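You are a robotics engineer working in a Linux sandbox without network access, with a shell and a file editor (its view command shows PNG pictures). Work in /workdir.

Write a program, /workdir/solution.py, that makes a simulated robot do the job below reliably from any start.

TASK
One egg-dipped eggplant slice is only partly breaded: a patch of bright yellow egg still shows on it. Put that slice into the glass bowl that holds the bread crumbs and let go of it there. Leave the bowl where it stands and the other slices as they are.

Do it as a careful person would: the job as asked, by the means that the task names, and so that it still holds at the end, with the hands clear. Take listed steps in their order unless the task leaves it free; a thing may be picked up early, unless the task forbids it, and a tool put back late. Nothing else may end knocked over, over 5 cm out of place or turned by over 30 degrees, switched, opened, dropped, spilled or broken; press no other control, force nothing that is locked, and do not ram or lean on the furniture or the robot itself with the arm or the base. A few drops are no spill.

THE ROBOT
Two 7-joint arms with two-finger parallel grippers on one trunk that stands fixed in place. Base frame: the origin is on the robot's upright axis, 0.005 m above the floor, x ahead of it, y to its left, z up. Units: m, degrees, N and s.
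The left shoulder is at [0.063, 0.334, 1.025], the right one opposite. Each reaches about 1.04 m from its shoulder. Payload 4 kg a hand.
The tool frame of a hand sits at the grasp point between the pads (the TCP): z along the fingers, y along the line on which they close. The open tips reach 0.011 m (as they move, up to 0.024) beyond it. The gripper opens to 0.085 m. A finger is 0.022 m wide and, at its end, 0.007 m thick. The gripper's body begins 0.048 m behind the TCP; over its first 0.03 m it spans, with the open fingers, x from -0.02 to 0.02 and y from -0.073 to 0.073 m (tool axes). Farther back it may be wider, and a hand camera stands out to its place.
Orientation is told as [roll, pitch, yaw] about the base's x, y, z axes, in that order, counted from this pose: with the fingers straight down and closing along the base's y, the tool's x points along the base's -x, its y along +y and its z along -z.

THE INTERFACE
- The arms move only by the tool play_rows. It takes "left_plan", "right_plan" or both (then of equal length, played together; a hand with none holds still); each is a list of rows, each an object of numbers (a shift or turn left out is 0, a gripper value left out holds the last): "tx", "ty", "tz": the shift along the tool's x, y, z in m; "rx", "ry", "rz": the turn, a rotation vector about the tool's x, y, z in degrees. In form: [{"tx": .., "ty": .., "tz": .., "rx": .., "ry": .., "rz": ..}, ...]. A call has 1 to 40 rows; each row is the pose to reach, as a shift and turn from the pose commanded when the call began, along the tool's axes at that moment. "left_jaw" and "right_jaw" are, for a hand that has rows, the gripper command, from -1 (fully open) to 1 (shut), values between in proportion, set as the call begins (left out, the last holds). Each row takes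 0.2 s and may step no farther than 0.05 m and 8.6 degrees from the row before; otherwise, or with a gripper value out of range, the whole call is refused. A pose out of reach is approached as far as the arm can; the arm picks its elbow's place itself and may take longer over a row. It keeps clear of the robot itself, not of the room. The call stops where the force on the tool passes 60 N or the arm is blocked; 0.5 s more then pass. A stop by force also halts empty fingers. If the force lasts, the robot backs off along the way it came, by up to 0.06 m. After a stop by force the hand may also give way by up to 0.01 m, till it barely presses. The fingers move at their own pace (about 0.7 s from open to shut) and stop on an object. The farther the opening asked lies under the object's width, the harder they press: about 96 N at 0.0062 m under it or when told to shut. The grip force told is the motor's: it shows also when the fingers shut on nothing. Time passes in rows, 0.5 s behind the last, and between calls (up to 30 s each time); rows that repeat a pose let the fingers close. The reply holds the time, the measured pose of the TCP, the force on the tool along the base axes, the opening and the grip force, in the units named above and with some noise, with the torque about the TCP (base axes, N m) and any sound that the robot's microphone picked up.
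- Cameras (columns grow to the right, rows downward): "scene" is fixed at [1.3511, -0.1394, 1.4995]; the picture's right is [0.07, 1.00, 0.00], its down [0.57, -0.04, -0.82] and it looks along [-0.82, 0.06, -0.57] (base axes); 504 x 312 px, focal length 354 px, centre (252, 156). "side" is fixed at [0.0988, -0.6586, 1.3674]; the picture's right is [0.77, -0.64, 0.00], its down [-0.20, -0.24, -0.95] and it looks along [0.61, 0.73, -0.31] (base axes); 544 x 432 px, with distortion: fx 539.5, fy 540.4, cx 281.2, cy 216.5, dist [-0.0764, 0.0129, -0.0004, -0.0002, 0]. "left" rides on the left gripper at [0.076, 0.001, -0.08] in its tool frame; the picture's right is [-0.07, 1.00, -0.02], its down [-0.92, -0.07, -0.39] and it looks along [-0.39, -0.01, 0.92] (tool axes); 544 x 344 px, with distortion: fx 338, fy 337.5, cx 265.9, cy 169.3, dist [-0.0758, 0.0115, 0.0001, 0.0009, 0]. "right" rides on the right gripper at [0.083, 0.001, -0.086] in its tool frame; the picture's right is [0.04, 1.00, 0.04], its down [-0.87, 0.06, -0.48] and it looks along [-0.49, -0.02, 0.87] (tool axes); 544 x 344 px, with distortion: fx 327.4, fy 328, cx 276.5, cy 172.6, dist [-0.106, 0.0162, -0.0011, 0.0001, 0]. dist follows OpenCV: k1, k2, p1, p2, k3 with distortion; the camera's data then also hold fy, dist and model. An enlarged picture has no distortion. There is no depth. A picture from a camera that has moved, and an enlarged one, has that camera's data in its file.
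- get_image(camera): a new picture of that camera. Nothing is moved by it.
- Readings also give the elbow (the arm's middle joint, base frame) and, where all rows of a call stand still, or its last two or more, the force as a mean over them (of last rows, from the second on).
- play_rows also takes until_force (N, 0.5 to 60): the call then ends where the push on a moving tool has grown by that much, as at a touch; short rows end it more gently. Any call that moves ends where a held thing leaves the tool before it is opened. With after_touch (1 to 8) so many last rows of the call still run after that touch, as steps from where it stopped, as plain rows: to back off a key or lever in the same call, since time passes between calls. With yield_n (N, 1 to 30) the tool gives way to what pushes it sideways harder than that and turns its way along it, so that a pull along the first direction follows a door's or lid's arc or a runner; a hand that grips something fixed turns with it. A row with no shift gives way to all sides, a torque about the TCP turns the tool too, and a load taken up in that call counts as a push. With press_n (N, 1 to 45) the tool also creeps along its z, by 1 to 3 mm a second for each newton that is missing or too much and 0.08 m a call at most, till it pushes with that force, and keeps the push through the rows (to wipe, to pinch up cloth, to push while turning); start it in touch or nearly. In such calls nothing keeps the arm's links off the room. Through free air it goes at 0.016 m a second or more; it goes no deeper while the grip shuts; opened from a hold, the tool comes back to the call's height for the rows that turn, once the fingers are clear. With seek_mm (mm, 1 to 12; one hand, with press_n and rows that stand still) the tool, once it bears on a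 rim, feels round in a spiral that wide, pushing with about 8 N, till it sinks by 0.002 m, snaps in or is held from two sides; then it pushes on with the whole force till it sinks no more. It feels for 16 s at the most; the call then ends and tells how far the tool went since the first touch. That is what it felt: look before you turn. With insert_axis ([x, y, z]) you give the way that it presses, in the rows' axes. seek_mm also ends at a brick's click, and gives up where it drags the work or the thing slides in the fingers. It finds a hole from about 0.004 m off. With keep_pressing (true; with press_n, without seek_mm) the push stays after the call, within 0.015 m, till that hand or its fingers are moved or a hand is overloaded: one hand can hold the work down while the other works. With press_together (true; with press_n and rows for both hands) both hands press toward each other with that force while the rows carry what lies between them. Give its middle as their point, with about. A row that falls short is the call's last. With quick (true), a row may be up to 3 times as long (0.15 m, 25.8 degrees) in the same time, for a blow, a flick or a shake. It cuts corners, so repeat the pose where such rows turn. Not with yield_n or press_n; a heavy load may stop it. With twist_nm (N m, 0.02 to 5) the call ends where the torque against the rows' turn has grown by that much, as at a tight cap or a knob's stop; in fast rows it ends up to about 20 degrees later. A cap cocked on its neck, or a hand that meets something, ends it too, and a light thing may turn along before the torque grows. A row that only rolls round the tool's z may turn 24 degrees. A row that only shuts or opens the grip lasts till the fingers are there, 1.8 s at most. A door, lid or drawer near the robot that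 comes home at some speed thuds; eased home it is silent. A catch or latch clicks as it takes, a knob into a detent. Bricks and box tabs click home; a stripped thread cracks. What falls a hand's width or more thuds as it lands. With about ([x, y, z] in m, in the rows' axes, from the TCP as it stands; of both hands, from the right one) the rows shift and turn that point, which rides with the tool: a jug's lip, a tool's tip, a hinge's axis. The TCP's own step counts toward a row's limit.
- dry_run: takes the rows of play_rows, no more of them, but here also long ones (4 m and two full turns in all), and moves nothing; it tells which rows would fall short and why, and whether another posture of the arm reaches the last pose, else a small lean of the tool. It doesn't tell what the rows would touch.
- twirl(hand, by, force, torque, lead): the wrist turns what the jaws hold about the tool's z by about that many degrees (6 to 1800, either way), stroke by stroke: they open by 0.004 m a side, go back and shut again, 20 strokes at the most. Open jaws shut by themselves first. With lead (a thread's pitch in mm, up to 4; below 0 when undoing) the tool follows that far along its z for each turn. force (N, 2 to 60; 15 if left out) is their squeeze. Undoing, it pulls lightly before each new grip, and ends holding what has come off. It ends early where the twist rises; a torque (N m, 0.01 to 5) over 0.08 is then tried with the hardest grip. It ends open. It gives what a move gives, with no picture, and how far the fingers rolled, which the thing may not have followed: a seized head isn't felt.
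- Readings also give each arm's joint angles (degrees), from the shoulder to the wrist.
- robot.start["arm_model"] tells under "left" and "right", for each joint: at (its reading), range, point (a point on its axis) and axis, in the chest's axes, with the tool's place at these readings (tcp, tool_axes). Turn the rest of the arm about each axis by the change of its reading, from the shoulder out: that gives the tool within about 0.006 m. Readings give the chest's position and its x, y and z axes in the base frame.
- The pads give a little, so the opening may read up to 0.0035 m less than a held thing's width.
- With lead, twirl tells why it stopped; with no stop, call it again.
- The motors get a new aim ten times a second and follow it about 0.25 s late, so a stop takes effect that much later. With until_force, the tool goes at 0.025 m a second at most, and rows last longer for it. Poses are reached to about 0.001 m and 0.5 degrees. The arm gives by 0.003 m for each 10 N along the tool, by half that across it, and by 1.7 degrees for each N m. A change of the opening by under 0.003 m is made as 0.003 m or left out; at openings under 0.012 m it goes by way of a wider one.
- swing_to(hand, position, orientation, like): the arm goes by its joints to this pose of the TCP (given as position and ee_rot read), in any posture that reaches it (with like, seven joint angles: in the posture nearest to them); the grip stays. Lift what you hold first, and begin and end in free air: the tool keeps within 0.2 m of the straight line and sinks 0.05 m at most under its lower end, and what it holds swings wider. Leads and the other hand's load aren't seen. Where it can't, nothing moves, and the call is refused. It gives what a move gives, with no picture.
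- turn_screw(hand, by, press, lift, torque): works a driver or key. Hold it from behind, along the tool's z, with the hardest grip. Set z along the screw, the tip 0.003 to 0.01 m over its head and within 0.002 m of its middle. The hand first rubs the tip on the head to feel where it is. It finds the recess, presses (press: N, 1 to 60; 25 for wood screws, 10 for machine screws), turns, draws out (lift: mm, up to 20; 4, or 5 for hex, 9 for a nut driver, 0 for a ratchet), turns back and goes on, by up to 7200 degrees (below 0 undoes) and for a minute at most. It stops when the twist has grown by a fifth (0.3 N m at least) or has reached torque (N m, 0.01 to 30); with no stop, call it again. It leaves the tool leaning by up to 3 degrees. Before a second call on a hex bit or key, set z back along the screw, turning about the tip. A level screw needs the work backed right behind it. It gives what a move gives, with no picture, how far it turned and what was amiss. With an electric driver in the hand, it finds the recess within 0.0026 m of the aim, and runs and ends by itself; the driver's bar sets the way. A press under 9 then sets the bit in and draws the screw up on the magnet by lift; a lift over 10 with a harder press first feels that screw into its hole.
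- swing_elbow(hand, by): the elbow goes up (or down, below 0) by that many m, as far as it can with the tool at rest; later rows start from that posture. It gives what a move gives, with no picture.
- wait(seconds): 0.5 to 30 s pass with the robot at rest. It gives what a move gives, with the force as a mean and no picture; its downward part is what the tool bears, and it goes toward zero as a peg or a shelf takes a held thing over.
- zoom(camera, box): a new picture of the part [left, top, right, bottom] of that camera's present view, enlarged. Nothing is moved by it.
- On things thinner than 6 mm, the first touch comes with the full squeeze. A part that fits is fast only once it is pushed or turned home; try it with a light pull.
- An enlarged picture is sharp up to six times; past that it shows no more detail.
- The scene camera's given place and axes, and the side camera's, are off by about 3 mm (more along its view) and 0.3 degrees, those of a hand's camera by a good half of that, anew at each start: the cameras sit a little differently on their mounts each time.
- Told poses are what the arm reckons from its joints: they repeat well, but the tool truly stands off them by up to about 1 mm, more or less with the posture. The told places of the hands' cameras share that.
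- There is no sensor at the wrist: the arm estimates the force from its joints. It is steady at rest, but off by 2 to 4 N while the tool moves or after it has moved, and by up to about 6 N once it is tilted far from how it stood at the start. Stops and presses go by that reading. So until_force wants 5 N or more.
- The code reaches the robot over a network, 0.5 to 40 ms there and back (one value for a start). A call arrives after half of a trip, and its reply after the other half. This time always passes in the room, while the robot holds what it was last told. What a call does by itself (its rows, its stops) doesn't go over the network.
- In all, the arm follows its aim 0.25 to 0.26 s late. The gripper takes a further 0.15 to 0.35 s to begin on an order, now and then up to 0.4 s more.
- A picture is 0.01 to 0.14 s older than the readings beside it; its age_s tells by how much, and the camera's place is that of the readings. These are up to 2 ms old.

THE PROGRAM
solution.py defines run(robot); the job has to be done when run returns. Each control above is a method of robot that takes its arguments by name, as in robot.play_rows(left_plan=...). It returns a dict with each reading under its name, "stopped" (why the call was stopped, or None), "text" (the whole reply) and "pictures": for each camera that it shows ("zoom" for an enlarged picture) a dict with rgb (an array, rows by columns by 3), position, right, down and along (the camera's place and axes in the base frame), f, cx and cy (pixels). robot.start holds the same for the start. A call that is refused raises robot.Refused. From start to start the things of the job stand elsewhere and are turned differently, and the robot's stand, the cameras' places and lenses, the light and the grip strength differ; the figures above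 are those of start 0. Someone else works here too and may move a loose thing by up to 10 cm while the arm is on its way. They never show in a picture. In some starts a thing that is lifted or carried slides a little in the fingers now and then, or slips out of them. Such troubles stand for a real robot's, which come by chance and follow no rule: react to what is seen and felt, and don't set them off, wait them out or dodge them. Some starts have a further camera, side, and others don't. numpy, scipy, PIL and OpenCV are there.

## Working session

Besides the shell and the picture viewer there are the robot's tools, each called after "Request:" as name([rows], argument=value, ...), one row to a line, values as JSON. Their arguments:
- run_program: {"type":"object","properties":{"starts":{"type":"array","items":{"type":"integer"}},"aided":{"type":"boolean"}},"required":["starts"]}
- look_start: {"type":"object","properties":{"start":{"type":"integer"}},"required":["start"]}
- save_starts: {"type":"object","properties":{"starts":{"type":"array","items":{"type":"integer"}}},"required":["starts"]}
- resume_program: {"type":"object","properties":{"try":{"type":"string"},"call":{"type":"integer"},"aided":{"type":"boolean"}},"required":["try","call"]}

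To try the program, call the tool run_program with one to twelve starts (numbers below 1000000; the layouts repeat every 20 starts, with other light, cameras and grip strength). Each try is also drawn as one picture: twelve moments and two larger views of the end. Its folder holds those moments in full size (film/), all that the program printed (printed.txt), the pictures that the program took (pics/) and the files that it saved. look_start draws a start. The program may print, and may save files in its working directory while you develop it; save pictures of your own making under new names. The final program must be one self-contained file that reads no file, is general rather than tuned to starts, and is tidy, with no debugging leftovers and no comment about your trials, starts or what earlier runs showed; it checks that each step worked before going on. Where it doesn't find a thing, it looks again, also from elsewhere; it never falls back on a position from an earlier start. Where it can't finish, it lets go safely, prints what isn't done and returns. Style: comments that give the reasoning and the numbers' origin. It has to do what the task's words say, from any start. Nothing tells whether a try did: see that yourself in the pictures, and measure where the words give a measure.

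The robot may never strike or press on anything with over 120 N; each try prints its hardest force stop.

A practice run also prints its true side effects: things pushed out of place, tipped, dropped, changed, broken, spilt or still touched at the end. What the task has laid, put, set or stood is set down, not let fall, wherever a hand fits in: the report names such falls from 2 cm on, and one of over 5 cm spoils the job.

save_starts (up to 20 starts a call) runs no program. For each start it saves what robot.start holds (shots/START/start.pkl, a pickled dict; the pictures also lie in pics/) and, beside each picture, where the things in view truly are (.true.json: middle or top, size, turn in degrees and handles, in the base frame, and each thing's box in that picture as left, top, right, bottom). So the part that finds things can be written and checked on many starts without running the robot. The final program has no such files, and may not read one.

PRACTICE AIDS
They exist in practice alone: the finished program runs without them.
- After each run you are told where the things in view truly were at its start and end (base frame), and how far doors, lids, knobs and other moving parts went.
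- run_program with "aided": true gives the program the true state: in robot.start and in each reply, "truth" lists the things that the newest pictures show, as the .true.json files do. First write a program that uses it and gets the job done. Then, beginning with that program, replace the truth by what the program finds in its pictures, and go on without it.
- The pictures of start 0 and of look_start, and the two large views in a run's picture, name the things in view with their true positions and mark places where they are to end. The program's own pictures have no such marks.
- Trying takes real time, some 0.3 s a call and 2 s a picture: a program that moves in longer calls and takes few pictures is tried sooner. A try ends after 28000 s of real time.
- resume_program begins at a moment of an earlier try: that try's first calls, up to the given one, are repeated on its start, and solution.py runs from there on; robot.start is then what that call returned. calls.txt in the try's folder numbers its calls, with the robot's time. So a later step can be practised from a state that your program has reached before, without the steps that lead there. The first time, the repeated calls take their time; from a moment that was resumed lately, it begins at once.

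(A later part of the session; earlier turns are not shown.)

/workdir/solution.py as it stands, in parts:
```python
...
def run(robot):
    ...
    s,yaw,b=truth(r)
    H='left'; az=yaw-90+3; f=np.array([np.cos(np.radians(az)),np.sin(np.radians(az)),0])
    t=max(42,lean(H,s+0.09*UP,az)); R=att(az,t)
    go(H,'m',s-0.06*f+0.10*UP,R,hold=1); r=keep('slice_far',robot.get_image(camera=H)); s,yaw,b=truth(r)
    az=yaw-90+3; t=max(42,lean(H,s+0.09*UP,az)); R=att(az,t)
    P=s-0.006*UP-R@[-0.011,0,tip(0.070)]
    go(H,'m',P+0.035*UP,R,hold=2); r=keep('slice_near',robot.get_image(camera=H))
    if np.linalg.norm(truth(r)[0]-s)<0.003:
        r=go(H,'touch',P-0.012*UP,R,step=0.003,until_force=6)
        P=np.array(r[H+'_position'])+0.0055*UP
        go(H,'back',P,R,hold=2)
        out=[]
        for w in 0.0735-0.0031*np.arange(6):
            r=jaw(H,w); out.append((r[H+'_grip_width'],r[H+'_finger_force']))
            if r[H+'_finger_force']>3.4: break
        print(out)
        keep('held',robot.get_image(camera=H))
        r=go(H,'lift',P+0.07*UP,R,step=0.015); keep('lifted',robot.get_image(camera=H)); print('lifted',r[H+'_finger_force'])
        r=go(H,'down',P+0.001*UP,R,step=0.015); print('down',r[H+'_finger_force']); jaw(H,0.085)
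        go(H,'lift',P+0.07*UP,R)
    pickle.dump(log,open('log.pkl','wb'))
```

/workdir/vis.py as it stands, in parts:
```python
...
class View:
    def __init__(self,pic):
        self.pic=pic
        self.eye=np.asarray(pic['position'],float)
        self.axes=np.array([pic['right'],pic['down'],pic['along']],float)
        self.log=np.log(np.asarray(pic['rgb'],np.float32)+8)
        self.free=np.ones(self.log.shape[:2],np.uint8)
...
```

```bash
cd /workdir; cat > p1.py <<'EOF'
"""Put the partly breaded eggplant slice into the glass bowl of bread crumbs.

Both hand cameras look down on the worktop and find the slice (a pale disc with
a yellow patch) and the bowl (a grainy heap inside a rim). The work lies so far
out that a hand only gets there leaning forward, so it works with its camera on
top, and the arm is used that leans least in the bowl. The slice is soft: it is
taken by its edges with a measured squeeze and set down on the crumbs.

Lengths are in m, angles in degrees, forces in N, places in the base frame.
"""
from dataclasses import dataclass, replace

import cv2
import numpy as np
from scipy import ndimage
from scipy.spatial.transform import Rotation

UP = np.array([0.0, 0.0, 1.0])

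# The hand. FINGERS_DOWN is the attitude from which orientations are counted.
FINGERS_DOWN = np.diag([-1.0, 1.0, -1.0])
FULL_OPEN = 0.085
PAD_HALF_WIDTH = 0.011

# The things' usual sizes, measured in rectified pictures. Where they are, how
# high they lie and the slice's own outline are found anew in every run.
WORKTOP = 0.92            # a kitchen worktop's usual height; only aims the search
SLICE_RADIUS = 0.039      # an oval of about 0.073 by 0.084
SLICE_THICKNESS = 0.012
HEAP_RADIUS = 0.060
RIM_RADIUS = 0.087
RIM_HEIGHT = 0.050        # over the top of the crumbs, the bowl's reference point
# Section through the glass as (radius, height over the crumbs): inside up, outside down.
GLASS = np.array([(0.059, 0.0), (0.069, 0.015), (0.076, 0.036), (0.080, 0.050),
                  (0.087, 0.050), (0.087, 0.044), (0.082, 0.036), (0.074, 0.015),
                  (0.064, 0.0), (0.045, -0.020)])


# ---------------------------------------------------------------- geometry

def unit(v):
    return v / np.linalg.norm(v)


def heading(azimuth):
    return np.array([np.cos(np.radians(azimuth)), np.sin(np.radians(azimuth)), 0.0])


def azimuth_of(v):
    return np.degrees(np.arctan2(v[1], v[0]))


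def level_distance(a, b):
    return np.linalg.norm((a - b)[..., :2], axis=-1)


def attitude(azimuth, lean):
    """Tool axes: fingers leaning from straight down toward azimuth, camera on top."""
    return Rotation.from_euler("ZYZ", [azimuth, -lean, 180], degrees=True).as_matrix() @ FINGERS_DOWN


def tip_reach(width):
    """How far the tips stand beyond the TCP: they ride on 0.057 links, from 0.011 (open) to 0.024."""
    return 0.024 - 0.0572 + np.sqrt(0.0572 ** 2 - (width / 2 - 0.006) ** 2)


def tip_corner(width):
    """The lowest point of the leaning fingers, midway between them, in tool axes."""
    return np.array([-PAD_HALF_WIDTH, 0.0, tip_reach(width)])


def hand_boxes(width):
    """The hand as boxes (x, y and z ranges in tool axes), from its data and pictures of it."""
    tip, y = tip_reach(width), width / 2
    finger = [((-0.011, 0.011), (y, y + 0.007), (tip - 0.038, tip)),                    # pad
              ((-0.008, 0.008), (y + 0.007, y + 0.013), (tip - 0.040, tip - 0.007)),    # its back
              ((-0.014, 0.014), (y + 0.003, y + 0.018), (tip - 0.052, tip - 0.038)),    # its joint
              ((-0.014, 0.014), (y + 0.018, y + 0.031), (tip - 0.104, tip - 0.046))]    # outer link
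    body = [((-0.020, 0.020), (-0.042, 0.042), (-0.102, -0.048)),
            ((-0.054, -0.031), (-0.016, 0.016), (-0.120, -0.084)),    # housing opposite the camera
            ((-0.034, 0.034), (-0.030, 0.030), (-0.160, -0.102))]
    return finger + [(x, (-b, -a), z) for x, (a, b), z in finger] + body


def hand_points(width):
    """Points 0.004 apart on the boxes' ends, sides and undersides, which can meet the bowl."""
    points = []
    for box in hand_boxes(width):
        ticks = [np.linspace(a, b, int(np.ceil((b - a) / 0.004)) + 1) for a, b in box]
        solid = np.stack(np.meshgrid(*ticks, indexing="ij"), -1)
        shell = np.ones(solid.shape[:3], bool)
        shell[1:, 1:-1, :-1] = False
        points.append(solid[shell])
    return np.concatenate(points)


def glass_distances():
    """Distance to the glass by (height + 0.1, radius), in cells of a millimetre."""
    air = np.ones((300, 300), np.uint8)
    cv2.fillPoly(air, [np.round((GLASS + (0, 0.1)) * 1000).astype(np.int32)], 0)
    return ndimage.distance_transform_edt(air) / 1000


GLASS_DISTANCES = glass_distances()


@dataclass
class Bowl:
    middle: np.ndarray    # of the crumbs' top
    scale: float          # its size against the usual one

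    def gap(self, points):
        """The least distance of these points from the glass."""
        local = (points - self.middle) * (1000 / self.scale)
        rows = np.clip(np.round(local[:, 2] + 100), 0, 299).astype(int)
        columns = np.clip(np.round(np.hypot(local[:, 0], local[:, 1])), 0, 299).astype(int)
        return GLASS_DISTANCES[rows, columns].min()

    def holds(self, point):
        return (level_distance(point, self.middle) < HEAP_RADIUS
                and abs(point[2] - self.middle[2]) < RIM_HEIGHT)


@dataclass
class Slice:
    middle: np.ndarray    # of its upper face
    axes: np.ndarray      # columns: two directions in that face, and its normal
    outline: np.ndarray   # from the middle, in those axes


# ---------------------------------------------------------------- seeing

ANGLES = np.linspace(0, 2 * np.pi, 90, endpoint=False)
SPOKES = np.c_[np.cos(ANGLES), np.sin(ANGLES), np.zeros(len(ANGLES))]
LEVEL = np.eye(3)


class View:
    """A picture that is read at points in space.

    Colours are kept as logarithms, so that their differences don't depend on the
    camera's brightness or colour cast.
    """

    def __init__(self, picture):
        self.picture = picture
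        self.eye = np.asarray(picture["position"], float)
        self.axes = np.array([picture["right"], picture["down"], picture["along"]], float)
        self.colour = np.log(np.asarray(picture["rgb"], np.float32) + 8)
        self.free = np.ones(self.colour.shape[:2], np.uint8)

    def pixels(self, points):
        pic = self.picture
        local = (points - self.eye) @ self.axes.T
        depth = np.maximum(local[..., 2], 0.001)
        x, y = local[..., 0] / depth, local[..., 1] / depth
        k1, k2, p1, p2, k3 = pic.get("dist", np.zeros(5))
        rr = np.minimum(x * x + y * y, 2.0)    # the lens model holds only inside the picture
        bend = 1 + rr * (k1 + rr * (k2 + rr * k3))
        u = pic["cx"] + pic["f"] * (x * bend + 2 * p1 * x * y + p2 * (rr + 2 * x * x))
        v = pic["cy"] + pic.get("fy", pic["f"]) * (y * bend + p1 * (rr + 2 * y * y) + 2 * p2 * x * y)
        return np.clip(np.stack([u, v], -1) - 0.5, -9999, 9999).astype(np.float32)

    def hide(self, corners):
        """Leave out what lies behind this convex body, and 10 px round it for the camera's error."""
        hull = cv2.convexHull(self.pixels(corners).astype(np.int32))
        cv2.fillConvexPoly(self.free, hull, 0)
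        cv2.polylines(self.free, [hull], True, 0, 20)

    def sample(self, points):
        """The colours at a table of points, and which of the points are in sight."""
        at = self.pixels(points)
        return (cv2.remap(self.colour, at, None, cv2.INTER_LINEAR, borderMode=cv2.BORDER_REPLICATE),
                cv2.remap(self.free, at, None, cv2.INTER_NEAREST) > 0)

    def at_height(self, point, z):
        """The point at height z on the line of sight through this one."""
        return self.eye + (point - self.eye) * (z - self.eye[2]) / (point[2] - self.eye[2])


def square(half, step):
    """A level square of points round the origin."""
    ticks = np.arange(-round(half / step), round(half / step) + 1) * step
    x, y = np.meshgrid(ticks, ticks)
    return np.stack([x, y, np.zeros_like(x)], -1)


def blur(image, sigma):
    return cv2.GaussianBlur(image, (0, 0), sigma)


def brightness(colour):
    """Green alone: in it, egg and breading are equally bright."""
    return np.ascontiguousarray(colour[..., 1])


def yellowness(colour):
    return (colour[..., 0] + colour[..., 1]) / 2 - colour[..., 2]


def peaks(score, count, apart):
    """Cells of the highest local maxima, best first."""
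    rows, columns = np.nonzero((score == ndimage.maximum_filter(score, apart)) & (score > 0.02))
    best = np.argsort(-score[rows, columns])[:count]
    return list(zip(rows[best], columns[best]))


def edge_field(image, seen, faint):
    """Gradients as complex numbers, levelled off above `faint` so that no one edge outweighs the rest."""
    down, right = np.gradient(image)
    gradient = right + 1j * down
    return gradient / (abs(gradient) + faint) * ndimage.binary_erosion(seen, iterations=2)


def ring_mean(field, radius, spread, order=0):
    """The field's mean on a ring round each cell; order 1 or 2 takes the radial part of its direction."""
    half = int(radius + 3 * spread)
    y, x = np.mgrid[-half:half + 1, -half:half + 1]
    ring = np.exp(-0.5 * ((np.hypot(x, y) - radius) / spread) ** 2)
    ring = ring / ring.sum() * np.exp(1j * order * np.arctan2(y, x))
    return sum(cv2.filter2D(part(field).astype(np.float32), -1, part(ring).astype(np.float32),
                            borderType=cv2.BORDER_CONSTANT) for part in (np.real, np.imag))


def best_loop(gain):
    """For gains by (spoke, radius): the best way round that changes by a cell a spoke at most."""
    total, moves = np.zeros(gain.shape[1]), []
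    for row in np.tile(gain, (3, 1)):    # of three laps, the middle one closes on itself
        padded = np.pad(total, 1, constant_values=-np.inf)
        choices = np.stack([padded[:-2], padded[1:-1], padded[2:]])
        moves.append(choices.argmax(0) - 1)
        total = choices.max(0) + row
    path = [total.argmax()]
    for move in moves[:0:-1]:
        path.append(path[-1] + move[path[-1]])
    return np.array(path[::-1][len(gain):2 * len(gain)])


def trace(view, middle, axes, radius, insideness, stiffness):
    """Follow the edge of a roundish thing, where insideness(colour) falls off outward.

    Gives its middle, its outline from there and the share of it that showed as an
    edge, or None. Stiffness holds the outline to a circle.
    """
    radii = np.arange(radius - 0.016, radius + 0.016, 0.0005)
    waves = np.column_stack([np.ones(len(ANGLES))]
                            + [wave(k * ANGLES) for k in (1, 2, 3) for wave in (np.cos, np.sin)])
    spokes = np.arange(len(ANGLES))
    for _ in range(2):
        colour, seen = view.sample(middle + (SPOKES[:, None] * radii[:, None]) @ axes.T)
        smooth = ndimage.gaussian_filter(insideness(colour), (0.7, 1.5), mode=("wrap", "nearest"))
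        seen = ndimage.binary_erosion(seen, np.ones((1, 5)), border_value=1)
        fall = -2 * np.gradient(smooth, axis=1) * seen    # per mm
        path = best_loop(fall / (abs(fall) + 0.08))
        sharp = fall[spokes, path] > 0.015
        if sharp.mean() < 0.45:
            return None
        prior = np.diag(stiffness * np.array([0, 0, 0, 1, 1, 6, 6]))
        fit = waves @ np.linalg.solve(waves[sharp].T @ waves[sharp] + prior,
                                      waves[sharp].T @ radii[path][sharp])
        centroid = 2 / 3 * (fit ** 3) @ SPOKES / (fit ** 2).sum()
        middle, outline = middle + axes @ centroid, SPOKES * fit[:, None] - centroid
    return middle, outline, sharp.mean()


def egg_contrast(view, disc):
    """How much yellower a patch of this disc is than the rest; 0 unless it looks like the slice."""
    inner = np.sqrt(np.linspace(0.01, 0.8, 30))    # rings of equal area, short of the edge
    colour, seen = view.sample(disc.middle + (disc.outline[:, None] * inner[:, None]) @ disc.axes.T)
    if seen.mean() < 0.5:
        return 0.0
    yellow, bright = yellowness(colour)[seen], brightness(colour)[seen]
    plain, most = np.percentile(yellow, [25, 90])
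    egg = yellow > (plain + most) / 2
    # The patch covers about a third of the slice, and the whole face is evenly bright.
    if (not 0.15 < egg.mean() < 0.6 or np.ptp(np.percentile(bright, [10, 90])) > 0.4
            or abs(np.median(bright[egg]) - np.median(bright[~egg])) > 0.15):
        return 0.0
    return most - plain


def slices_in(view, around, half, axes=LEVEL):
    """Discs of the slice's size with a yellow patch, in the plane through `around`, plainest first."""
    step = 0.002
    points = around + square(half + 0.05, step) @ axes.T
    colour, seen = view.sample(points)
    roundness = -ring_mean(edge_field(blur(brightness(colour), 1), seen, 0.04), SLICE_RADIUS / step, 2, 1)
    found = []
    for cell in peaks(roundness, 20 if half > 0.2 else 6, 15):
        traced = trace(view, points[cell], axes, SLICE_RADIUS, brightness, 0.3)
        if traced is None:
            continue
        disc = Slice(traced[0], axes, traced[1])
        size = np.linalg.norm(disc.outline, axis=1).mean() / SLICE_RADIUS
        contrast = egg_contrast(view, disc)
        # Raw and fully breaded slices stay under 0.1; the egg patch gives 0.2 to 0.6.
        if 0.82 < size < 1.18 and contrast > 0.15:
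            found.append((contrast * roundness[cell] * traced[2] ** 2, disc))
    return [disc for _, disc in sorted(found, key=lambda pair: -pair[0])]


def rim_near(view, middle, within):
    """The best fit of the rim near a bowl's supposed middle: (its middle, its strength from 0 to 1)."""
    step = 0.001
    offsets = square(within + 0.1, step)
    colour, seen = view.sample(middle + RIM_HEIGHT * UP + offsets)
    edges = edge_field(blur(colour.mean(-1), 1), seen, 0.013)
    # Glass shows as thin lines, bright or dark: squaring makes both flanks of a line count.
    radius = (RIM_RADIUS - 0.003) / step
    score = ring_mean(edges ** 2, radius, 2.5, 2) / np.maximum(ring_mean(seen, radius, 2.5), 0.3)
    score[np.linalg.norm(offsets, axis=-1) > within] = -1
    best = np.unravel_index(score.argmax(), score.shape)
    return middle + offsets[best], score[best]


def heap_at(view, middle):
    """Trace the heap of crumbs by its colour: (its middle, its radius), or None."""
    colour, seen = view.sample(middle + square(0.03, 0.001))
    if seen.mean() < 0.5:
        return None
    crumb = np.median(colour[seen], axis=0)

    def likeness(sampled):
        # The grains' shadows change the brightness much more than the hue.
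        off = blur(sampled, 1.5) - crumb
        light = off.mean(-1)
        hue = np.linalg.norm(off - light[..., None], axis=-1)
        return 1 / (1 + (hue / 0.05) ** 2 + (light / 0.2) ** 2)

    traced = trace(view, middle, LEVEL, HEAP_RADIUS, likeness, 100)
    return traced and (traced[0], np.linalg.norm(traced[1], axis=1).mean())


def heaps_in(view, around, half):
    """Middles of round, grainy heaps with a glass rim over them, plainest first."""
    step = 0.001
    points = around + square(half + 0.06, step)
    colour, seen = view.sample(points)
    bright = brightness(colour)
    # Grains about 4 mm wide vary in every direction, wood and edges only in one.
    down, right = np.gradient(blur(bright, 1) - blur(bright, 3))
    xx, xy, yy = blur(right * right, 4), blur(right * down, 4), blur(down * down, 4)
    grain = np.maximum(0, (xx + yy) / 2 - np.hypot((xx - yy) / 2, xy))
    # Breaded slices are grainy too, but too small to fill the heap's disc without their edges.
    coarse = np.hypot(*np.gradient(blur(bright, 4)))
    crumby = seen * grain / (grain + 0.005 ** 2) / (1 + (coarse / 0.015) ** 2)
    crumby = cv2.resize(crumby.astype(np.float32), None, fx=0.25, fy=0.25, interpolation=cv2.INTER_AREA)
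    filled = np.minimum.reduce([ring_mean(crumby, radius / 0.004, 1.2) for radius in (0.015, 0.032, 0.047)])
    found = []
    for row, column in peaks(filled, 5, 15):
        heap = heap_at(view, points[0, 0] + step * np.array([4 * column + 1.5, 4 * row + 1.5, 0]))
        if heap and 0.82 < heap[1] / HEAP_RADIUS < 1.18:
            rim = rim_near(view, heap[0], 0.012)[1]
            if filled[row, column] > 0.3 and rim > 0.08:
                found.append((filled[row, column] ** 2 * rim, heap[0]))
    return [middle for _, middle in sorted(found, key=lambda pair: -pair[0])]


def detail(colour):
    """Speckles, grains and the egg patch's border, without the shading."""
    layers = np.dstack([brightness(colour), 0.5 * yellowness(colour)])
    return blur(layers, 1) - blur(layers, 4)


def match(first, second, middle, axes, half, slack):
    """Find the first view's square round `middle` in the second: (its place in that plane, the correlation)."""
    pattern, seen = first.sample(middle + square(half, 0.001) @ axes.T)
    offsets = square(half + slack, 0.001) @ axes.T
    field, field_seen = second.sample(middle + offsets)
    noise = np.random.default_rng(0).normal(0, 0.02, field.shape[:2] + (2,))    # what is hidden matches nothing
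    field = np.where(field_seen[..., None], detail(field), noise).astype(np.float32)
    fit = cv2.matchTemplate(field, detail(pattern) * seen[..., None], cv2.TM_CCOEFF_NORMED)
    row, column = np.unravel_index(fit.argmax(), fit.shape)
    return middle + offsets[row + len(pattern) // 2, column + len(pattern) // 2], fit[row, column]


def triangulate(first, second, middle, half, axes=LEVEL):
    """Where the textured face truly lies that the first view shows at `middle`, or None."""
    for slack in (0.05, 0.008):
        twin, fit = match(first, second, middle, axes, half, slack)
        rays = np.column_stack([unit(middle - first.eye), -unit(twin - second.eye)])
        lengths = np.linalg.lstsq(rays, second.eye - first.eye, rcond=None)[0]
        miss = second.eye - first.eye - rays @ lengths
        middle = first.eye + lengths[0] * rays[:, 0]
        # Each camera is off by about 2 mm, so true lines of sight pass within 12 mm.
        if np.linalg.norm(miss) > 0.012 or abs(middle[2] - WORKTOP) > 0.12:
            return None
    return middle if fit > 0.3 else None


def face_axes(first, second, middle):
    """How the slice lies: level, unless a sloping plane makes two views agree clearly better."""
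    def fit(tilt):
        axes = Rotation.from_rotvec([*tilt, 0], degrees=True).as_matrix()
        return match(first, second, middle, axes, 0.025, 0.03)[1]

    tilt = np.zeros(2)
    for step, count in ((10, 3), (3, 2)):
        ticks = step * np.arange(-count, count + 1)
        tilt = max((tilt + (a, b) for a in ticks for b in ticks), key=fit)
    if np.linalg.norm(tilt) < 6 or fit(tilt) < fit((0, 0)) + 0.08:
        return LEVEL
    return Rotation.from_rotvec([*tilt, 0], degrees=True).as_matrix()


def partners(view, views):
    """The other views that stand far enough off to give a depth, newest first."""
    return [other for other in views[::-1] if level_distance(other.eye, view.eye) > 0.1]


def locate_slice(views, around, half):
    for view in views[::-1]:
        for disc in slices_in(view, around, half)[:2]:
            for other in partners(view, views):
                axes = face_axes(view, other, disc.middle)
                middle = triangulate(view, other, disc.middle, 0.025, axes)
                if middle is not None:
                    for sharper in slices_in(view, middle, 0.01, axes):
                        return sharper
    return None


def locate_bowl(views, around, half):
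    # The nearer a camera is to being over the bowl, the less glass it looks through.
    sightings = [(view, middle) for view in views for middle in heaps_in(view, around, half)[:1]]
    for view, middle in sorted(sightings, key=lambda pair: level_distance(pair[0].eye, pair[1])):
        for other in partners(view, views):
            place = triangulate(view, other, middle, 0.038)
            heap = place is not None and heap_at(view, place)
            if heap:
                return Bowl(heap[0], np.clip(heap[1] / HEAP_RADIUS, 0.94, 1.06))
    return None
EOF
cat > tmp/t2.py <<'EOF'
import sys,pickle,time; sys.path.insert(0,'/workdir')
import p1
from p1 import *
np.set_printoptions(precision=1,suppress=True,linewidth=150)
outs=[]
for i in range(1,11):
    L=dict(pickle.load(open(f'runs/007_start{i}/log.pkl','rb')))
    tr={t['name']:t for t in L['start']['truth']}; s=np.array(tr['egg-dipped eggplant slice']['centre'])+.006*UP; b=np.array(tr['crumb bowl']['top'])+.015*UP
    V={n:View(list(L[n]['pictures'].values())[0]) for n in ('survey_left','survey_right','bowl_far','bowl_near','slice_far','slice_near')}
    vs=[V['survey_left'],V['survey_right']]; c=np.array([.9,0,WORKTOP])
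    t=time.time(); S=locate_slice(vs,c,.45); t1=time.time()-t; B=locate_bowl(vs,c,.45); t2=time.time()-t-t1
    print(i,'S',S and (S.middle-s)*1000,S.axes is LEVEL,'%.2f'%match(vs[1],vs[0],s,LEVEL,.025,.008)[1],'B',B and (B.middle-b)*1000,B and '%.3f'%B.scale,'%.2f'%match(vs[1],vs[0],b,LEVEL,.038,.008)[1],[[int(1000*level_distance(h,b)) for h in heaps_in(v,c,.45)] for v in vs],'rim',*[f'{(r[0]-b)[:2]*1000} {r[1]:.2f}' for r in (rim_near(V[n],b,.03) for n in ('survey_left','survey_right','bowl_near'))],'t %.1f %.1f'%(t1,t2))
    d=slices_in(V['slice_far'],s,.02)[0]
    o=d.outline@Rotation.from_euler('z',-tr['egg-dipped eggplant slice']['yaw'],degrees=True).as_matrix().T
    outs.append(np.interp(ANGLES,np.arctan2(o[:,1],o[:,0]),np.hypot(o[:,0],o[:,1]),period=2*np.pi))
o=SPOKES*np.mean(outs,0)[:,None]; np.save('tmp/outline.npy',o)
print([(a,round(1000*float(np.ptp(o@heading(a))),1)) for a in range(-40,100,10)])
EOF
python3 tmp/t2.py
```

```text
1 S [-1.5  0.   4.6] True 0.67 B [-2.1  3.5  6.2] 0.965 0.51 [[17, 571, 478], [2, 505]] rim [0. 3.] 0.47 [0. 3.] 0.45 [0. 2.] 0.41 t 0.5 0.6
2 S [-0.4 -2.2 -1. ] True 0.71 B [ 1.3 -2.   1.3] 0.990 0.41 [[3, 618, 523], [1, 197, 168, 341, 218]] rim [-2.  5.] 0.40 [ 0. -2.] 0.49 [ 0. -1.] 0.36 t 0.5 0.5
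3 S [ 3.3 -0.2 -0.4] True 0.68 B [1.7 0.6 1.7] 0.983 0.52 [[13, 500], [4, 487]] rim [4. 1.] 0.40 [2. 0.] 0.51 [3. 0.] 0.40 t 0.5 0.5
4 S [ 1.8  1.8 -0.9] True 0.65 B [ 1.5  0.  -2.1] 0.994 0.57 [[8, 516], [2, 270, 494]] rim [-1.  4.] 0.44 [1. 0.] 0.54 [4. 1.] 0.41 t 0.5 0.5
5 S [ 0.  -2.7  1. ] True 0.61 B [-0.8 -1.7  3.8] 0.982 0.65 [[2, 216, 304], [1]] rim [ 0. -2.] 0.41 [1. 0.] 0.53 [3. 0.] 0.45 t 0.5 0.5
6 S [ 2.6 -0.5  2.7] True 0.66 B [ 4.  -1.  -0.5] 1.005 0.58 [[1, 583, 485, 510], [3, 185, 248, 168]] rim [0. 2.] 0.45 [7. 0.] 0.60 [6. 0.] 0.41 t 0.5 0.5
7 S [-1.5 -0.6  2.5] True 0.56 B [-0.7  0.3  3.7] 0.988 0.70 [[1, 210], [3, 239, 323]] rim [ 4. -1.] 0.42 [0. 1.] 0.44 [-9.  1.] 0.39 t 0.5 0.6
8 S [-2.3 -2.8  6.7] True 0.68 B [-0.8 -1.3  9.4] 0.968 0.68 [[6, 445, 166], [4, 208]] rim [ 2. -6.] 0.40 [3. 3.] 0.50 [1. 2.] 0.40 t 0.5 0.5
9 S [-3.  -1.2  5.9] True 0.52 B [-0.6 -0.   6.9] 0.973 0.66 [[10, 552, 471], [4]] rim [ 0. -2.] 0.36 [1. 2.] 0.55 [2. 1.] 0.42 t 0.5 0.5
10 S [ 1.3 -2.5  0.8] True 0.61 B [ 1.9 -1.2  1.4] 0.992 0.59 [[3, 462, 491, 554], [1, 448]] rim [-2.  3.] 0.45 [ 1. -1.] 0.52 [ 3. -1.] 0.39 t 0.5 0.5
[(-40, 76.9), (-30, 75.1), (-20, 73.3), (-10, 72.1), (0, 71.8), (10, 72.4), (20, 73.7), (30, 75.4), (40, 77.3), (50, 79.1), (60, 80.7), (70, 81.9), (80, 82.7), (90, 82.8)]
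```

```bash
cd /workdir; sed -i 's/if filled\[row, column\] > 0.3 and rim > 0.08:/if filled[row, column] > 0.3 and rim > 0.2:/' p1.py; cat > p2.py <<'EOF'


# ---------------------------------------------------------------- the arms

class Setback(Exception):
    """A step didn't work; the job begins again with a fresh look."""


class Unfinished(Exception):
    """The job can't be done."""


@dataclass
class Pose:
    place: np.ndarray
    axes: np.ndarray

    def shifted(self, by):
        return Pose(self.place + by, self.axes)

    def carry(self, points):
        """Points given in the tool's axes, in the base frame."""
        return self.place + points @ self.axes.T


class Arm:
    def __init__(self, robot, name):
        self.robot, self.name = robot, name
        self.side = 1 if name == "left" else -1
        self.readings = robot.start
        self.commanded = self.pose
        self.opening = FULL_OPEN

        model = robot.start["arm_model"][name]
        shoulder, elbow, wrist = np.array(model["point"])[1::2]
        self.shoulder = robot.start["chest position"] + shoulder @ np.array(robot.start["chest axes"])
        self.hand_length = np.linalg.norm(model["tcp"] - wrist)
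        # 98.7 % of the full stretch leaves the elbow bent by about 18 degrees.
        self.stretch = 0.987 * (np.linalg.norm(elbow - shoulder) + np.linalg.norm(wrist - elbow))

        camera = robot.start["pictures"].get(name) or robot.get_image(camera=name)["pictures"][name]
        self.lens = (camera["position"] - self.pose.place) @ self.pose.axes
        self.sight = camera["along"] @ self.pose.axes

    def reading(self, what):
        return self.readings[f"{self.name}_{what}"]

    @property
    def pose(self):
        turn = Rotation.from_euler("xyz", self.reading("ee_rot"), degrees=True)
        return Pose(np.array(self.reading("position")), turn.as_matrix() @ FINGERS_DOWN)

    @property
    def squeeze(self):
        return self.reading("finger_force")

    @property
    def holding(self):
        return self.squeeze > 0.9    # empty fingers read up to 0.5

    def reaches(self, pose):
        wrist = pose.place - self.hand_length * pose.axes[:, 2]
        return np.linalg.norm(wrist - self.shoulder) < self.stretch

    def note(self, reply, goal):
        """Rows count from the commanded pose, which stays with the tool where a move ends short."""
        self.readings = reply
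        there = not reply["stopped"] and np.linalg.norm(self.pose.place - goal.place) < 0.004
        self.commanded = goal if there else self.pose

    def move(self, goal, speed=0.15, until_force=None):
        """Go straight to a pose, and tell whether the tool got there unstopped."""
        start = self.commanded
        shift = (goal.place - start.place) @ start.axes
        turn = Rotation.from_matrix(start.axes.T @ goal.axes).as_rotvec(degrees=True)
        # Rows last 0.2 s. Eased in and out, the longest is 1.5 times the mean.
        count = np.ceil(max(np.linalg.norm(shift) / (0.2 * speed), np.linalg.norm(turn) / 4))
        along = np.linspace(0, 1, int(np.clip(count, 1, 39)) + 1)[1:]
        rows = [dict(zip(("tx", "ty", "tz", "rx", "ry", "rz"), (share * np.r_[shift, turn]).tolist()))
                for share in [*(along ** 2 * (3 - 2 * along)), 1.0]]
        guard = {"until_force": until_force} if until_force else {}
        self.note(self.robot.play_rows(**{f"{self.name}_plan": rows}, **guard), goal)
        return not self.readings["stopped"] and np.linalg.norm(self.pose.place - goal.place) < 0.008

    def swing(self, goal):
        """Go by the joints, into the posture with the elbow up and the rolling joints near their middles."""
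        bearing = -self.side * azimuth_of(goal.place - self.shoulder)
        turn = Rotation.from_matrix(goal.axes @ FINGERS_DOWN).as_euler("xyz", degrees=True)
        self.note(self.robot.swing_to(hand=self.name, position=goal.place.tolist(), orientation=turn.tolist(),
                                      like=[float(bearing), 15, 0, 75, 0, 45, 0]), goal)

    def set_opening(self, width):
        self.opening = min(width, FULL_OPEN)
        reply = self.robot.play_rows(**{f"{self.name}_plan": [{}] * 3,
                                        f"{self.name}_jaw": float(1 - 2 * self.opening / FULL_OPEN)})
        self.note(reply, self.commanded)
        if reply["stopped"]:    # cut short, so the fingers may still be moving
            self.readings = self.robot.wait(seconds=0.8)

    def look(self):
        view = View(self.robot.get_image(camera=self.name)["pictures"][self.name])
        for box in hand_boxes(self.reading("grip_width")):
            corners = np.stack(np.meshgrid(*box), -1).reshape(-1, 3)
            if corners[:, 2].min() > -0.05:    # the rest lies behind the picture's lower edge
                view.hide(self.pose.carry(corners))
        return view

    def viewpoint(self, eye, target):
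        """The pose that has this hand's camera at `eye`, looking at `target`."""
        axes = attitude(0, 45)
        aim, _ = Rotation.align_vectors([unit(target - eye)], [axes @ self.sight])
        axes = aim.as_matrix() @ axes
        return Pose(eye - axes @ self.lens, axes)

    def rest_pose(self):
        """Ahead of its own shoulder, short of the worktop and out of the other arm's way."""
        return Pose(self.shoulder + (0.48, 0.06 * self.side, 0.2), attitude(0, 45))


# ---------------------------------------------------------------- planning

LEAST_LEAN = 28        # with less, the hand gains no room in the bowl
MOST_LEAN = 62         # from 67 on, the housing under the hand is as low as the fingertips
SQUASH = 0.010         # what the slice gives at the squeeze wanted (0.3 to 0.6 N a mm)
TIP_CLEARANCE = 0.0015
RELEASE_OPENING = 0.079    # frees the slice by 3 mm a side, with the finger links still narrow
GLASS_MARGIN = 0.005
CARRY_HEIGHT = RIM_HEIGHT + 0.016    # of the fingertips over the crumbs; low, in case the slice slips


@dataclass
class Grasp:
    azimuth: float
    lean: float
    width: float
    pose: Pose    # with the slice squeezed

    @property
    def corner(self):
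        return tip_corner(self.width - SQUASH)


def tips_at(point, axes, corner):
    return Pose(point - axes @ corner, axes)


def grasp_of(disc, azimuth, lean):
    across = disc.outline @ heading(azimuth + 90)
    width = np.ptp(across)
    # A leaning pad meets the slice's edge with a triangle, about 0.006 high at the edge's
    # middle. That has to be centred on the slice's weight, or the slice swings in the grip.
    slope = np.tan(np.radians(lean))
    local = ((across.max() + across.min()) / 2 * heading(azimuth + 90)
             + 0.003 * (slope - 1 / slope) * heading(azimuth)
             + (TIP_CLEARANCE - SLICE_THICKNESS) * UP)
    pose = tips_at(disc.middle + disc.axes @ local, disc.axes @ attitude(azimuth, lean),
                   tip_corner(width - SQUASH))
    return Grasp(azimuth, lean, width, pose)


def bowl_pose(arm, bowl, beyond, height, least_lean):
    """The steepest pose in reach with the fingertips that far beyond the bowl's middle
    and that high over the crumbs: (pose, lean), or None."""
    azimuth = azimuth_of(bowl.middle - arm.shoulder)
    point = bowl.middle + beyond * heading(azimuth) + height * UP
    for lean in range(least_lean, MOST_LEAN + 1):
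        pose = tips_at(point, attitude(azimuth, lean), tip_corner(RELEASE_OPENING - 0.016))
        if arm.reaches(pose):
            return pose, lean
    return None


@dataclass
class Release:
    beyond: float
    height: float
    lean: float
    pose: Pose


def plan_release(arm, bowl):
    """The lowest pose in the bowl at which the hand clears the glass, shut or open; or None."""
    hand = np.concatenate([hand_points(RELEASE_OPENING), hand_points(RELEASE_OPENING - 0.016)])
    for height in np.arange(0.001, 0.04, 0.002):
        options = []
        # Going past the middle takes the hand off the near rim; the heap leaves the slice 0.018.
        for beyond in (0.0, 0.004, 0.008, 0.012):
            found = bowl_pose(arm, bowl, beyond, height, LEAST_LEAN)
            if found:
                options.append((bowl.gap(found[0].carry(hand)), Release(beyond, height, found[1], found[0])))
        if options:
            gap, release = max(options, key=lambda option: option[0])
            if gap >= GLASS_MARGIN:
                return release
    return None


def plan_grasp(arm, disc, bowl, blocked):
    """This arm's best grasp, with the set-down in mind: (cost, grasp), or None.

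    `blocked` lists (middle, azimuth) of grasps at which the fingers didn't get down.
    """
    release = plan_release(arm, bowl)
    over = release and bowl_pose(arm, bowl, release.beyond, CARRY_HEIGHT, 42)
    if not over:
        return None
    hand = hand_points(FULL_OPEN)
    lift = max(bowl.middle[2] + CARRY_HEIGHT + SLICE_THICKNESS - disc.middle[2], 0.04) * UP
    options = []
    for azimuth in range(-75, 76, 3):
        # Beginning at the lean needed over the bowl, the slice is carried level.
        grasps = (grasp_of(disc, azimuth, lean) for lean in range(over[1], MOST_LEAN + 1))
        grasp = next((one for one in grasps if arm.reaches(one.pose.shifted(lift))), None)
        if grasp is None or grasp.width > FULL_OPEN - 0.005:
            continue
        gap = bowl.gap(grasp.pose.carry(hand))
        if gap < 0.002:
            continue
        # In mm of fall. Width counts most: off its narrow way the oval turns in the grip.
        cost = (1000 * (release.height + 3 * grasp.width + max(0, 0.012 - gap))
                + 0.2 * (grasp.lean - release.lean) + 0.1 * grasp.lean
                + sum(max(0, 30 - abs(azimuth - tried)) for middle, tried in blocked
                      if level_distance(middle, disc.middle) < 0.02))
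        options.append((cost, grasp))
    return min(options, key=lambda option: option[0], default=None)


# ---------------------------------------------------------------- the job

ATTEMPTS = 7
TOUCH = 7              # the force reading is off by up to 4 while the tool moves
FIRM = 3.8             # the slice slides out under about 2 ...
TOO_FIRM = 5.0         # ... and keeps a dent from about 7 on
JAW_STEP = 0.0032      # the jaws make no step under 0.003


class Job:
    def __init__(self, robot):
        self.arms = [Arm(robot, "left"), Arm(robot, "right")]
        self.arm = None          # the one at work
        self.bowl = None
        self.taken_from = None   # the pose at which the slice in the hand was gripped
        self.blocked = []

    def do(self):
        self.turn_cameras_up()
        for attempt in range(ATTEMPTS + 1):
            disc = self.survey()
            if self.bowl.holds(disc.middle):
                return
            if attempt == ATTEMPTS:
                raise Unfinished(f"{ATTEMPTS} attempts failed")
            try:
                grasp, outline = self.pick_up(disc)
                self.set_down(grasp, outline)
            except Setback as setback:
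                print(f"Looking again: {setback}.")
            self.withdraw()

    def turn_cameras_up(self):
        for arm in self.arms:    # apart first, as the cameras swing wide
            arm.move(replace(arm.rest_pose().shifted((-0.1, 0, 0)), axes=arm.commanded.axes))
        for arm in self.arms:
            arm.swing(arm.rest_pose())
            if arm.reading("grip_width") < FULL_OPEN - 0.002:
                arm.set_opening(FULL_OPEN)

    def survey(self):
        """Find the bowl and the slice with both hand cameras, from one station after another."""
        # The stations cover the band of the worktop that a leaning hand reaches.
        stations = [(0.86, 0), (0.86, 0.17), (0.86, -0.17), (0.76, -0.06), (0.96, 0.06)]
        views, disc, bowl = [], None, None
        for x, y in stations:
            target = np.array([x, y, WORKTOP])
            # The arm that moves outward goes first, so the hands stay apart.
            for arm in sorted(self.arms, key=lambda arm: arm.side * (arm.pose.place[1] - y)):
                arm.move(arm.viewpoint(target + (-0.13, 0.15 * arm.side, 0.41), target))
            views += [arm.look() for arm in self.arms]
            bowl = bowl or locate_bowl(views, target, 0.45) or self.covered_bowl(views)
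            disc = disc or (bowl and self.slice_in(bowl, views)) or locate_slice(views, target, 0.45)
            if bowl and disc:
                self.bowl = bowl
                return disc
        raise Unfinished(f"the {'partly breaded slice' if bowl else 'bowl of crumbs'} wasn't found")

    def covered_bowl(self, views):
        """With the slice on its crumbs, the bowl is known by its rim, near where it stood."""
        if self.bowl is None:
            return None
        view = min(views, key=lambda view: level_distance(view.eye, self.bowl.middle))
        middle, strength = rim_near(view, self.bowl.middle, 0.11)
        return replace(self.bowl, middle=middle) if strength > 0.25 else None

    @staticmethod
    def slice_in(bowl, views):
        sightings = (disc for view in views for disc in slices_in(view, bowl.middle + SLICE_THICKNESS * UP, 0.04))
        return next((disc for disc in sightings if bowl.holds(disc.middle)), None)

    def pick_up(self, disc):
        """Grip and lift the slice. Gives the grasp and the slice's outline in the tool's axes."""
        plans = [(plan_grasp(arm, disc, self.bowl, self.blocked), arm) for arm in self.arms]
        plans = [(*plan, arm) for plan, arm in plans if plan]
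        if not plans:
            raise Unfinished("no arm can both take the slice where it lies and reach into the bowl")
        _, grasp, self.arm = min(plans, key=lambda plan: plan[0])
        for arm in self.arms:
            if arm is not self.arm:
                arm.move(arm.rest_pose())

        disc, grasp, view = self.line_up(disc, grasp)
        disc, grasp = self.straddle(disc, grasp, view)
        self.grip(grasp)
        self.taken_from = self.arm.commanded
        outline = (disc.middle + disc.outline @ disc.axes.T - grasp.pose.place) @ grasp.pose.axes

        tips = self.taken_from.carry(grasp.corner)
        tips[2] = max(tips[2] + 0.02, self.bowl.middle[2] + CARRY_HEIGHT)
        self.carry_to(tips_at(tips, attitude(grasp.azimuth, grasp.lean), grasp.corner), 0.06)
        return grasp, outline

    def line_up(self, disc, grasp):
        """Look at the slice from close by, and follow it if it was moved meanwhile."""
        for _ in range(4):
            # From 0.07 short of the slice, all of it shows beyond the fingers.
            self.arm.move(grasp.pose.shifted(0.07 * (UP - heading(grasp.azimuth))))
            view = self.arm.look()
            seen = slices_in(view, disc.middle, 0.13, disc.axes)
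            plan = seen and plan_grasp(self.arm, seen[0], self.bowl, self.blocked)
            if not plan:
                break
            moved = level_distance(seen[0].middle, disc.middle)
            disc, grasp = seen[0], plan[1]
            if moved < 0.015:
                return disc, grasp, view
        raise Setback("the slice isn't where it was")

    def straddle(self, disc, grasp, view):
        """Bring the open fingers down on both sides of the slice, finding the height by touch."""
        arm, normal, ahead = self.arm, disc.axes[:, 2], disc.axes @ heading(grasp.azimuth)
        # The cameras' height may be 0.008 off, so stop well over the slice for a last look.
        if not arm.move(grasp.pose.shifted(0.018 * normal), 0.08):
            raise Setback("the way to the slice is barred")
        front = disc.middle + 0.015 * ahead    # the part that is still in the picture
        twin, fit = match(view, arm.look(), front, disc.axes, 0.018, 0.02)
        if fit < 0.3 or abs((twin - front) @ grasp.pose.axes[:, 1]) > 0.003 or abs((twin - front) @ ahead) > 0.01:
            raise Setback("the slice isn't between the fingers")

        expected = disc.middle - SLICE_THICKNESS * normal
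        for _ in range(2):    # a stop that comes too high may be the reading's error
            arm.move(grasp.pose.shifted(-0.022 * normal), 0.013, until_force=TOUCH)
            error = (arm.pose.carry(tip_corner(FULL_OPEN)) - expected) @ normal
            if error < 0.006:
                break
        else:
            self.blocked.append((disc.middle, grasp.azimuth))
            raise Setback("the fingers met something before they were down")

        if disc.axes is LEVEL:
            # The same two views gave both heights, so the touch corrects the bowl's too.
            self.bowl = replace(self.bowl, middle=self.bowl.middle + error * UP)
            middle = view.at_height(disc.middle, disc.middle[2] + error)
            disc = (slices_in(view, middle, 0.01) or [replace(disc, middle=middle)])[0]
        else:
            disc = replace(disc, middle=disc.middle + error * normal)
        grasp = grasp_of(disc, grasp.azimuth, grasp.lean)
        arm.move(grasp.pose, 0.03)
        return disc, grasp

    def grip(self, grasp):
        """Shut step by step, till the squeeze holds the slice but stays short of denting it."""
        arm = self.arm
        arm.set_opening(grasp.width - 0.001)
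        while arm.squeeze < FIRM and arm.opening > 0.74 * grasp.width:
            # The slice gets about half as stiff again as it has been on average.
            stiffness = 1.5 * arm.squeeze / max(grasp.width - arm.opening, JAW_STEP)
            step = min(JAW_STEP, (TOO_FIRM - arm.squeeze) / max(stiffness, 1))
            narrower = arm.opening - step
            if step < JAW_STEP:    # a short step is made by way of a wider opening
                arm.set_opening(arm.opening + JAW_STEP)
            arm.set_opening(narrower)
        if arm.squeeze < 2:
            raise Setback("the fingers got no hold on the slice")

    def carry_to(self, pose, speed):
        for _ in range(3):
            arrived = self.arm.move(pose, speed)
            if not self.arm.holding:
                raise Setback("the slice slipped out of the fingers")
            if arrived:
                return
        raise Setback("the arm was stopped with the slice")

    def set_down(self, grasp, outline):
        arm = self.arm
        release = self.centre_over_bowl(grasp, outline)
        # Briskly to where the hand is still well clear of the glass, then feeling the way.
        self.carry_to(release.pose.shifted(0.018 * UP), 0.06)
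        arm.move(release.pose, 0.015, until_force=TOUCH)
        if arm.pose.place[2] - release.pose.place[2] > 0.008:
            arm.move(release.pose, 0.015, until_force=TOUCH)
        self.taken_from = None
        arm.set_opening(max(RELEASE_OPENING, grasp.width + 0.004))

    def centre_over_bowl(self, grasp, outline):
        """Carry the slice over the bowl, and check by the rim that the bowl is still there."""
        arm = self.arm
        for _ in range(4):
            release = plan_release(arm, self.bowl)
            over = release and bowl_pose(arm, self.bowl, release.beyond, CARRY_HEIGHT, grasp.lean)
            if not over:
                break
            self.carry_to(over[0], 0.12)
            view = arm.look()
            view.hide(arm.pose.carry(outline))
            _, here = rim_near(view, self.bowl.middle, 0.006)
            middle, best = rim_near(view, self.bowl.middle, 0.11)
            if best < 0.2:
                break
            if here > 0.85 * best:
                return release
            self.bowl = replace(self.bowl, middle=middle)
        raise Setback("the bowl isn't where it was")

    def withdraw(self):
        """Lay back a slice that is still in the hand, and take the hand straight up and out."""
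        arm = self.arm
        if arm is None:
            return
        if self.taken_from is not None and arm.holding:
            height = self.bowl.middle[2] + CARRY_HEIGHT + 0.03
            arm.move(arm.commanded.shifted((height - arm.commanded.place[2]) * UP), 0.06)
            arm.move(self.taken_from.shifted((height - self.taken_from.place[2]) * UP), 0.12)
            arm.move(self.taken_from, 0.03, until_force=TOUCH)
        self.taken_from = None
        if arm.opening < RELEASE_OPENING:
            arm.set_opening(RELEASE_OPENING + JAW_STEP)
        # Drawing back a little on the way up keeps the pose in reach.
        back = -heading(azimuth_of(arm.commanded.place - arm.shoulder))
        arm.move(arm.commanded.shifted(0.07 * UP + 0.018 * back), 0.06)
        arm.move(arm.commanded.shifted(0.1 * UP + 0.08 * back))
        arm.set_opening(FULL_OPEN)
        arm.move(arm.rest_pose())
        self.arm = None


def run(robot):
    job = Job(robot)
    try:
        job.do()
        print("Done: the partly breaded slice lies in the bowl of crumbs.")
    except (Unfinished, robot.Refused) as reason:
        print(f"Not done: the slice wasn't seen in the bowl of crumbs; {reason}.")
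        try:
            job.withdraw()
        except robot.Refused as refusal:
            print(f"The hand couldn't be withdrawn: {refusal}.")
EOF
cat p1.py p2.py > main.py
cat > tmp/t3.py <<'EOF'
import sys,pickle,time,json; sys.path.insert(0,'/workdir')
from main import *
class R: pass
o=np.load('tmp/outline.npy')
for i in range(20):
    r=R(); r.start=pickle.load(open(f'shots/{i}/start.pkl','rb'))
    tr={t['name']:t for t in json.load(open(f'shots/{i}/pics/000_scene.true.json'))['things']}
    S=tr['egg-dipped eggplant slice']; s=np.array(S['centre'])+.006*UP; b=Bowl(np.array(tr['crumb bowl']['top'])+.015*UP,1)
    d=Slice(s,LEVEL,o@Rotation.from_euler('z',S['yaw'],degrees=True).as_matrix().T)
    line=f'{i:2d}'
    for n in ('left','right'):
        a=Arm(r,n); t=time.time(); p=plan_grasp(a,d,b,[]); t=time.time()-t; rl=plan_release(a,b)
        line+=f' | {n[0]} '+(f'cost {p[0]:.0f} off {p[1].azimuth+90-S["yaw"]:3.0f} lean {p[1].lean} w {p[1].width*1000:.1f} gap {1000*b.gap(p[1].pose.carry(hand_points(.085))):3.0f} rel: h {rl.height*1000:2.0f} lean {rl.lean} bey {rl.beyond*1000:2.0f} gap {1000*b.gap(rl.pose.carry(hand_points(.079))):.1f}' if p else 'none')
    print(line)
print(t)
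EOF
python3 tmp/t3.py
```

```text
 0 | l cost 244 off  -2 lean 50 w 71.8 gap  40 rel: h 23 lean 48 bey  4 gap 5.1 | r cost 228 off  10 lean 50 w 72.4 gap  29 rel: h  1 lean 28 bey 12 gap 5.8
 1 | l cost 244 off  -2 lean 50 w 71.8 gap  37 rel: h 23 lean 48 bey  4 gap 5.1 | r cost 224 off   7 lean 42 w 72.1 gap  26 rel: h  1 lean 28 bey 12 gap 5.8
 2 | l cost 246 off  -2 lean 52 w 71.8 gap  34 rel: h 25 lean 51 bey  0 gap 5.0 | r cost 226 off   7 lean 46 w 72.1 gap  22 rel: h  1 lean 28 bey 12 gap 5.8
 3 | l cost 246 off  -3 lean 52 w 71.8 gap  28 rel: h 25 lean 50 bey  0 gap 5.0 | r cost 227 off   9 lean 50 w 72.3 gap  16 rel: h  1 lean 28 bey 12 gap 5.8
 4 | l cost 244 off  -3 lean 50 w 71.8 gap  80 rel: h 23 lean 48 bey  8 gap 5.8 | r cost 232 off  15 lean 60 w 73.0 gap  65 rel: h  1 lean 28 bey 12 gap 5.8
 5 | l cost 226 off  -3 lean 42 w 71.8 gap  32 rel: h  5 lean 34 bey 12 gap 5.1 | r cost 229 off   9 lean 55 w 72.3 gap  23 rel: h  1 lean 28 bey 12 gap 5.8
 6 | l cost 237 off  -1 lean 45 w 71.8 gap  55 rel: h 17 lean 43 bey 12 gap 5.4 | r cost 229 off  11 lean 53 w 72.5 gap  47 rel: h  1 lean 28 bey 12 gap 5.8
 7 | l cost 230 off  -4 lean 42 w 71.8 gap  15 rel: h  9 lean 37 bey 12 gap 5.0 | r none
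 8 | l cost 223 off  -4 lean 42 w 71.8 gap  15 rel: h  1 lean 28 bey 12 gap 5.8 | r cost 235 off   8 lean 58 w 72.2 gap   6 rel: h  1 lean 28 bey 12 gap 5.8
 9 | l cost 226 off  -6 lean 42 w 71.9 gap  12 rel: h  5 lean 34 bey 12 gap 5.1 | r cost 234 off   3 lean 62 w 71.9 gap   8 rel: h  1 lean 28 bey 12 gap 5.8
10 | l cost 235 off  -1 lean 45 w 71.8 gap  44 rel: h 15 lean 42 bey 12 gap 5.0 | r cost 226 off  11 lean 44 w 72.5 gap  32 rel: h  1 lean 28 bey 12 gap 5.8
11 | l cost 231 off  -3 lean 42 w 71.8 gap  77 rel: h 11 lean 39 bey 12 gap 5.1 | r cost 236 off  24 lean 60 w 74.4 gap  60 rel: h  1 lean 31 bey 12 gap 5.4
12 | l cost 241 off  -2 lean 47 w 71.8 gap  85 rel: h 21 lean 45 bey  0 gap 5.0 | r cost 236 off  22 lean 59 w 74.0 gap  64 rel: h  3 lean 32 bey 12 gap 5.1
13 | l cost 238 off  -3 lean 47 w 71.8 gap  13 rel: h 17 lean 44 bey 12 gap 5.0 | r cost 227 off   0 lean 52 w 71.8 gap  12 rel: h  1 lean 28 bey 12 gap 5.8
14 | l cost 240 off  -2 lean 49 w 71.8 gap  93 rel: h 19 lean 46 bey 12 gap 5.4 | r cost 228 off  10 lean 51 w 72.4 gap  83 rel: h  1 lean 28 bey 12 gap 5.8
15 | l cost 246 off  -1 lean 53 w 71.8 gap 126 rel: h 25 lean 51 bey  8 gap 5.4 | r cost 224 off   2 lean 43 w 71.8 gap 119 rel: h  1 lean 28 bey 12 gap 5.8
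16 | l cost 233 off  -3 lean 44 w 71.8 gap 121 rel: h 13 lean 41 bey 12 gap 5.1 | r cost 232 off  15 lean 58 w 73.0 gap 108 rel: h  1 lean 28 bey 12 gap 5.8
17 | l cost 225 off  -2 lean 42 w 71.8 gap  15 rel: h  3 lean 32 bey 12 gap 5.1 | r cost 236 off  10 lean 61 w 72.4 gap   7 rel: h  1 lean 30 bey 12 gap 5.8
18 | l cost 233 off  -1 lean 44 w 71.8 gap  26 rel: h 13 lean 41 bey 12 gap 5.1 | r cost 223 off  -1 lean 42 w 71.8 gap  25 rel: h  1 lean 28 bey 12 gap 5.8
19 | l cost 226 off  -1 lean 42 w 71.8 gap  20 rel: h  5 lean 34 bey 12 gap 5.1 | r cost 231 off  11 lean 62 w 72.5 gap  12 rel: h  1 lean 31 bey 12 gap 5.4
0.040312767028808594
```

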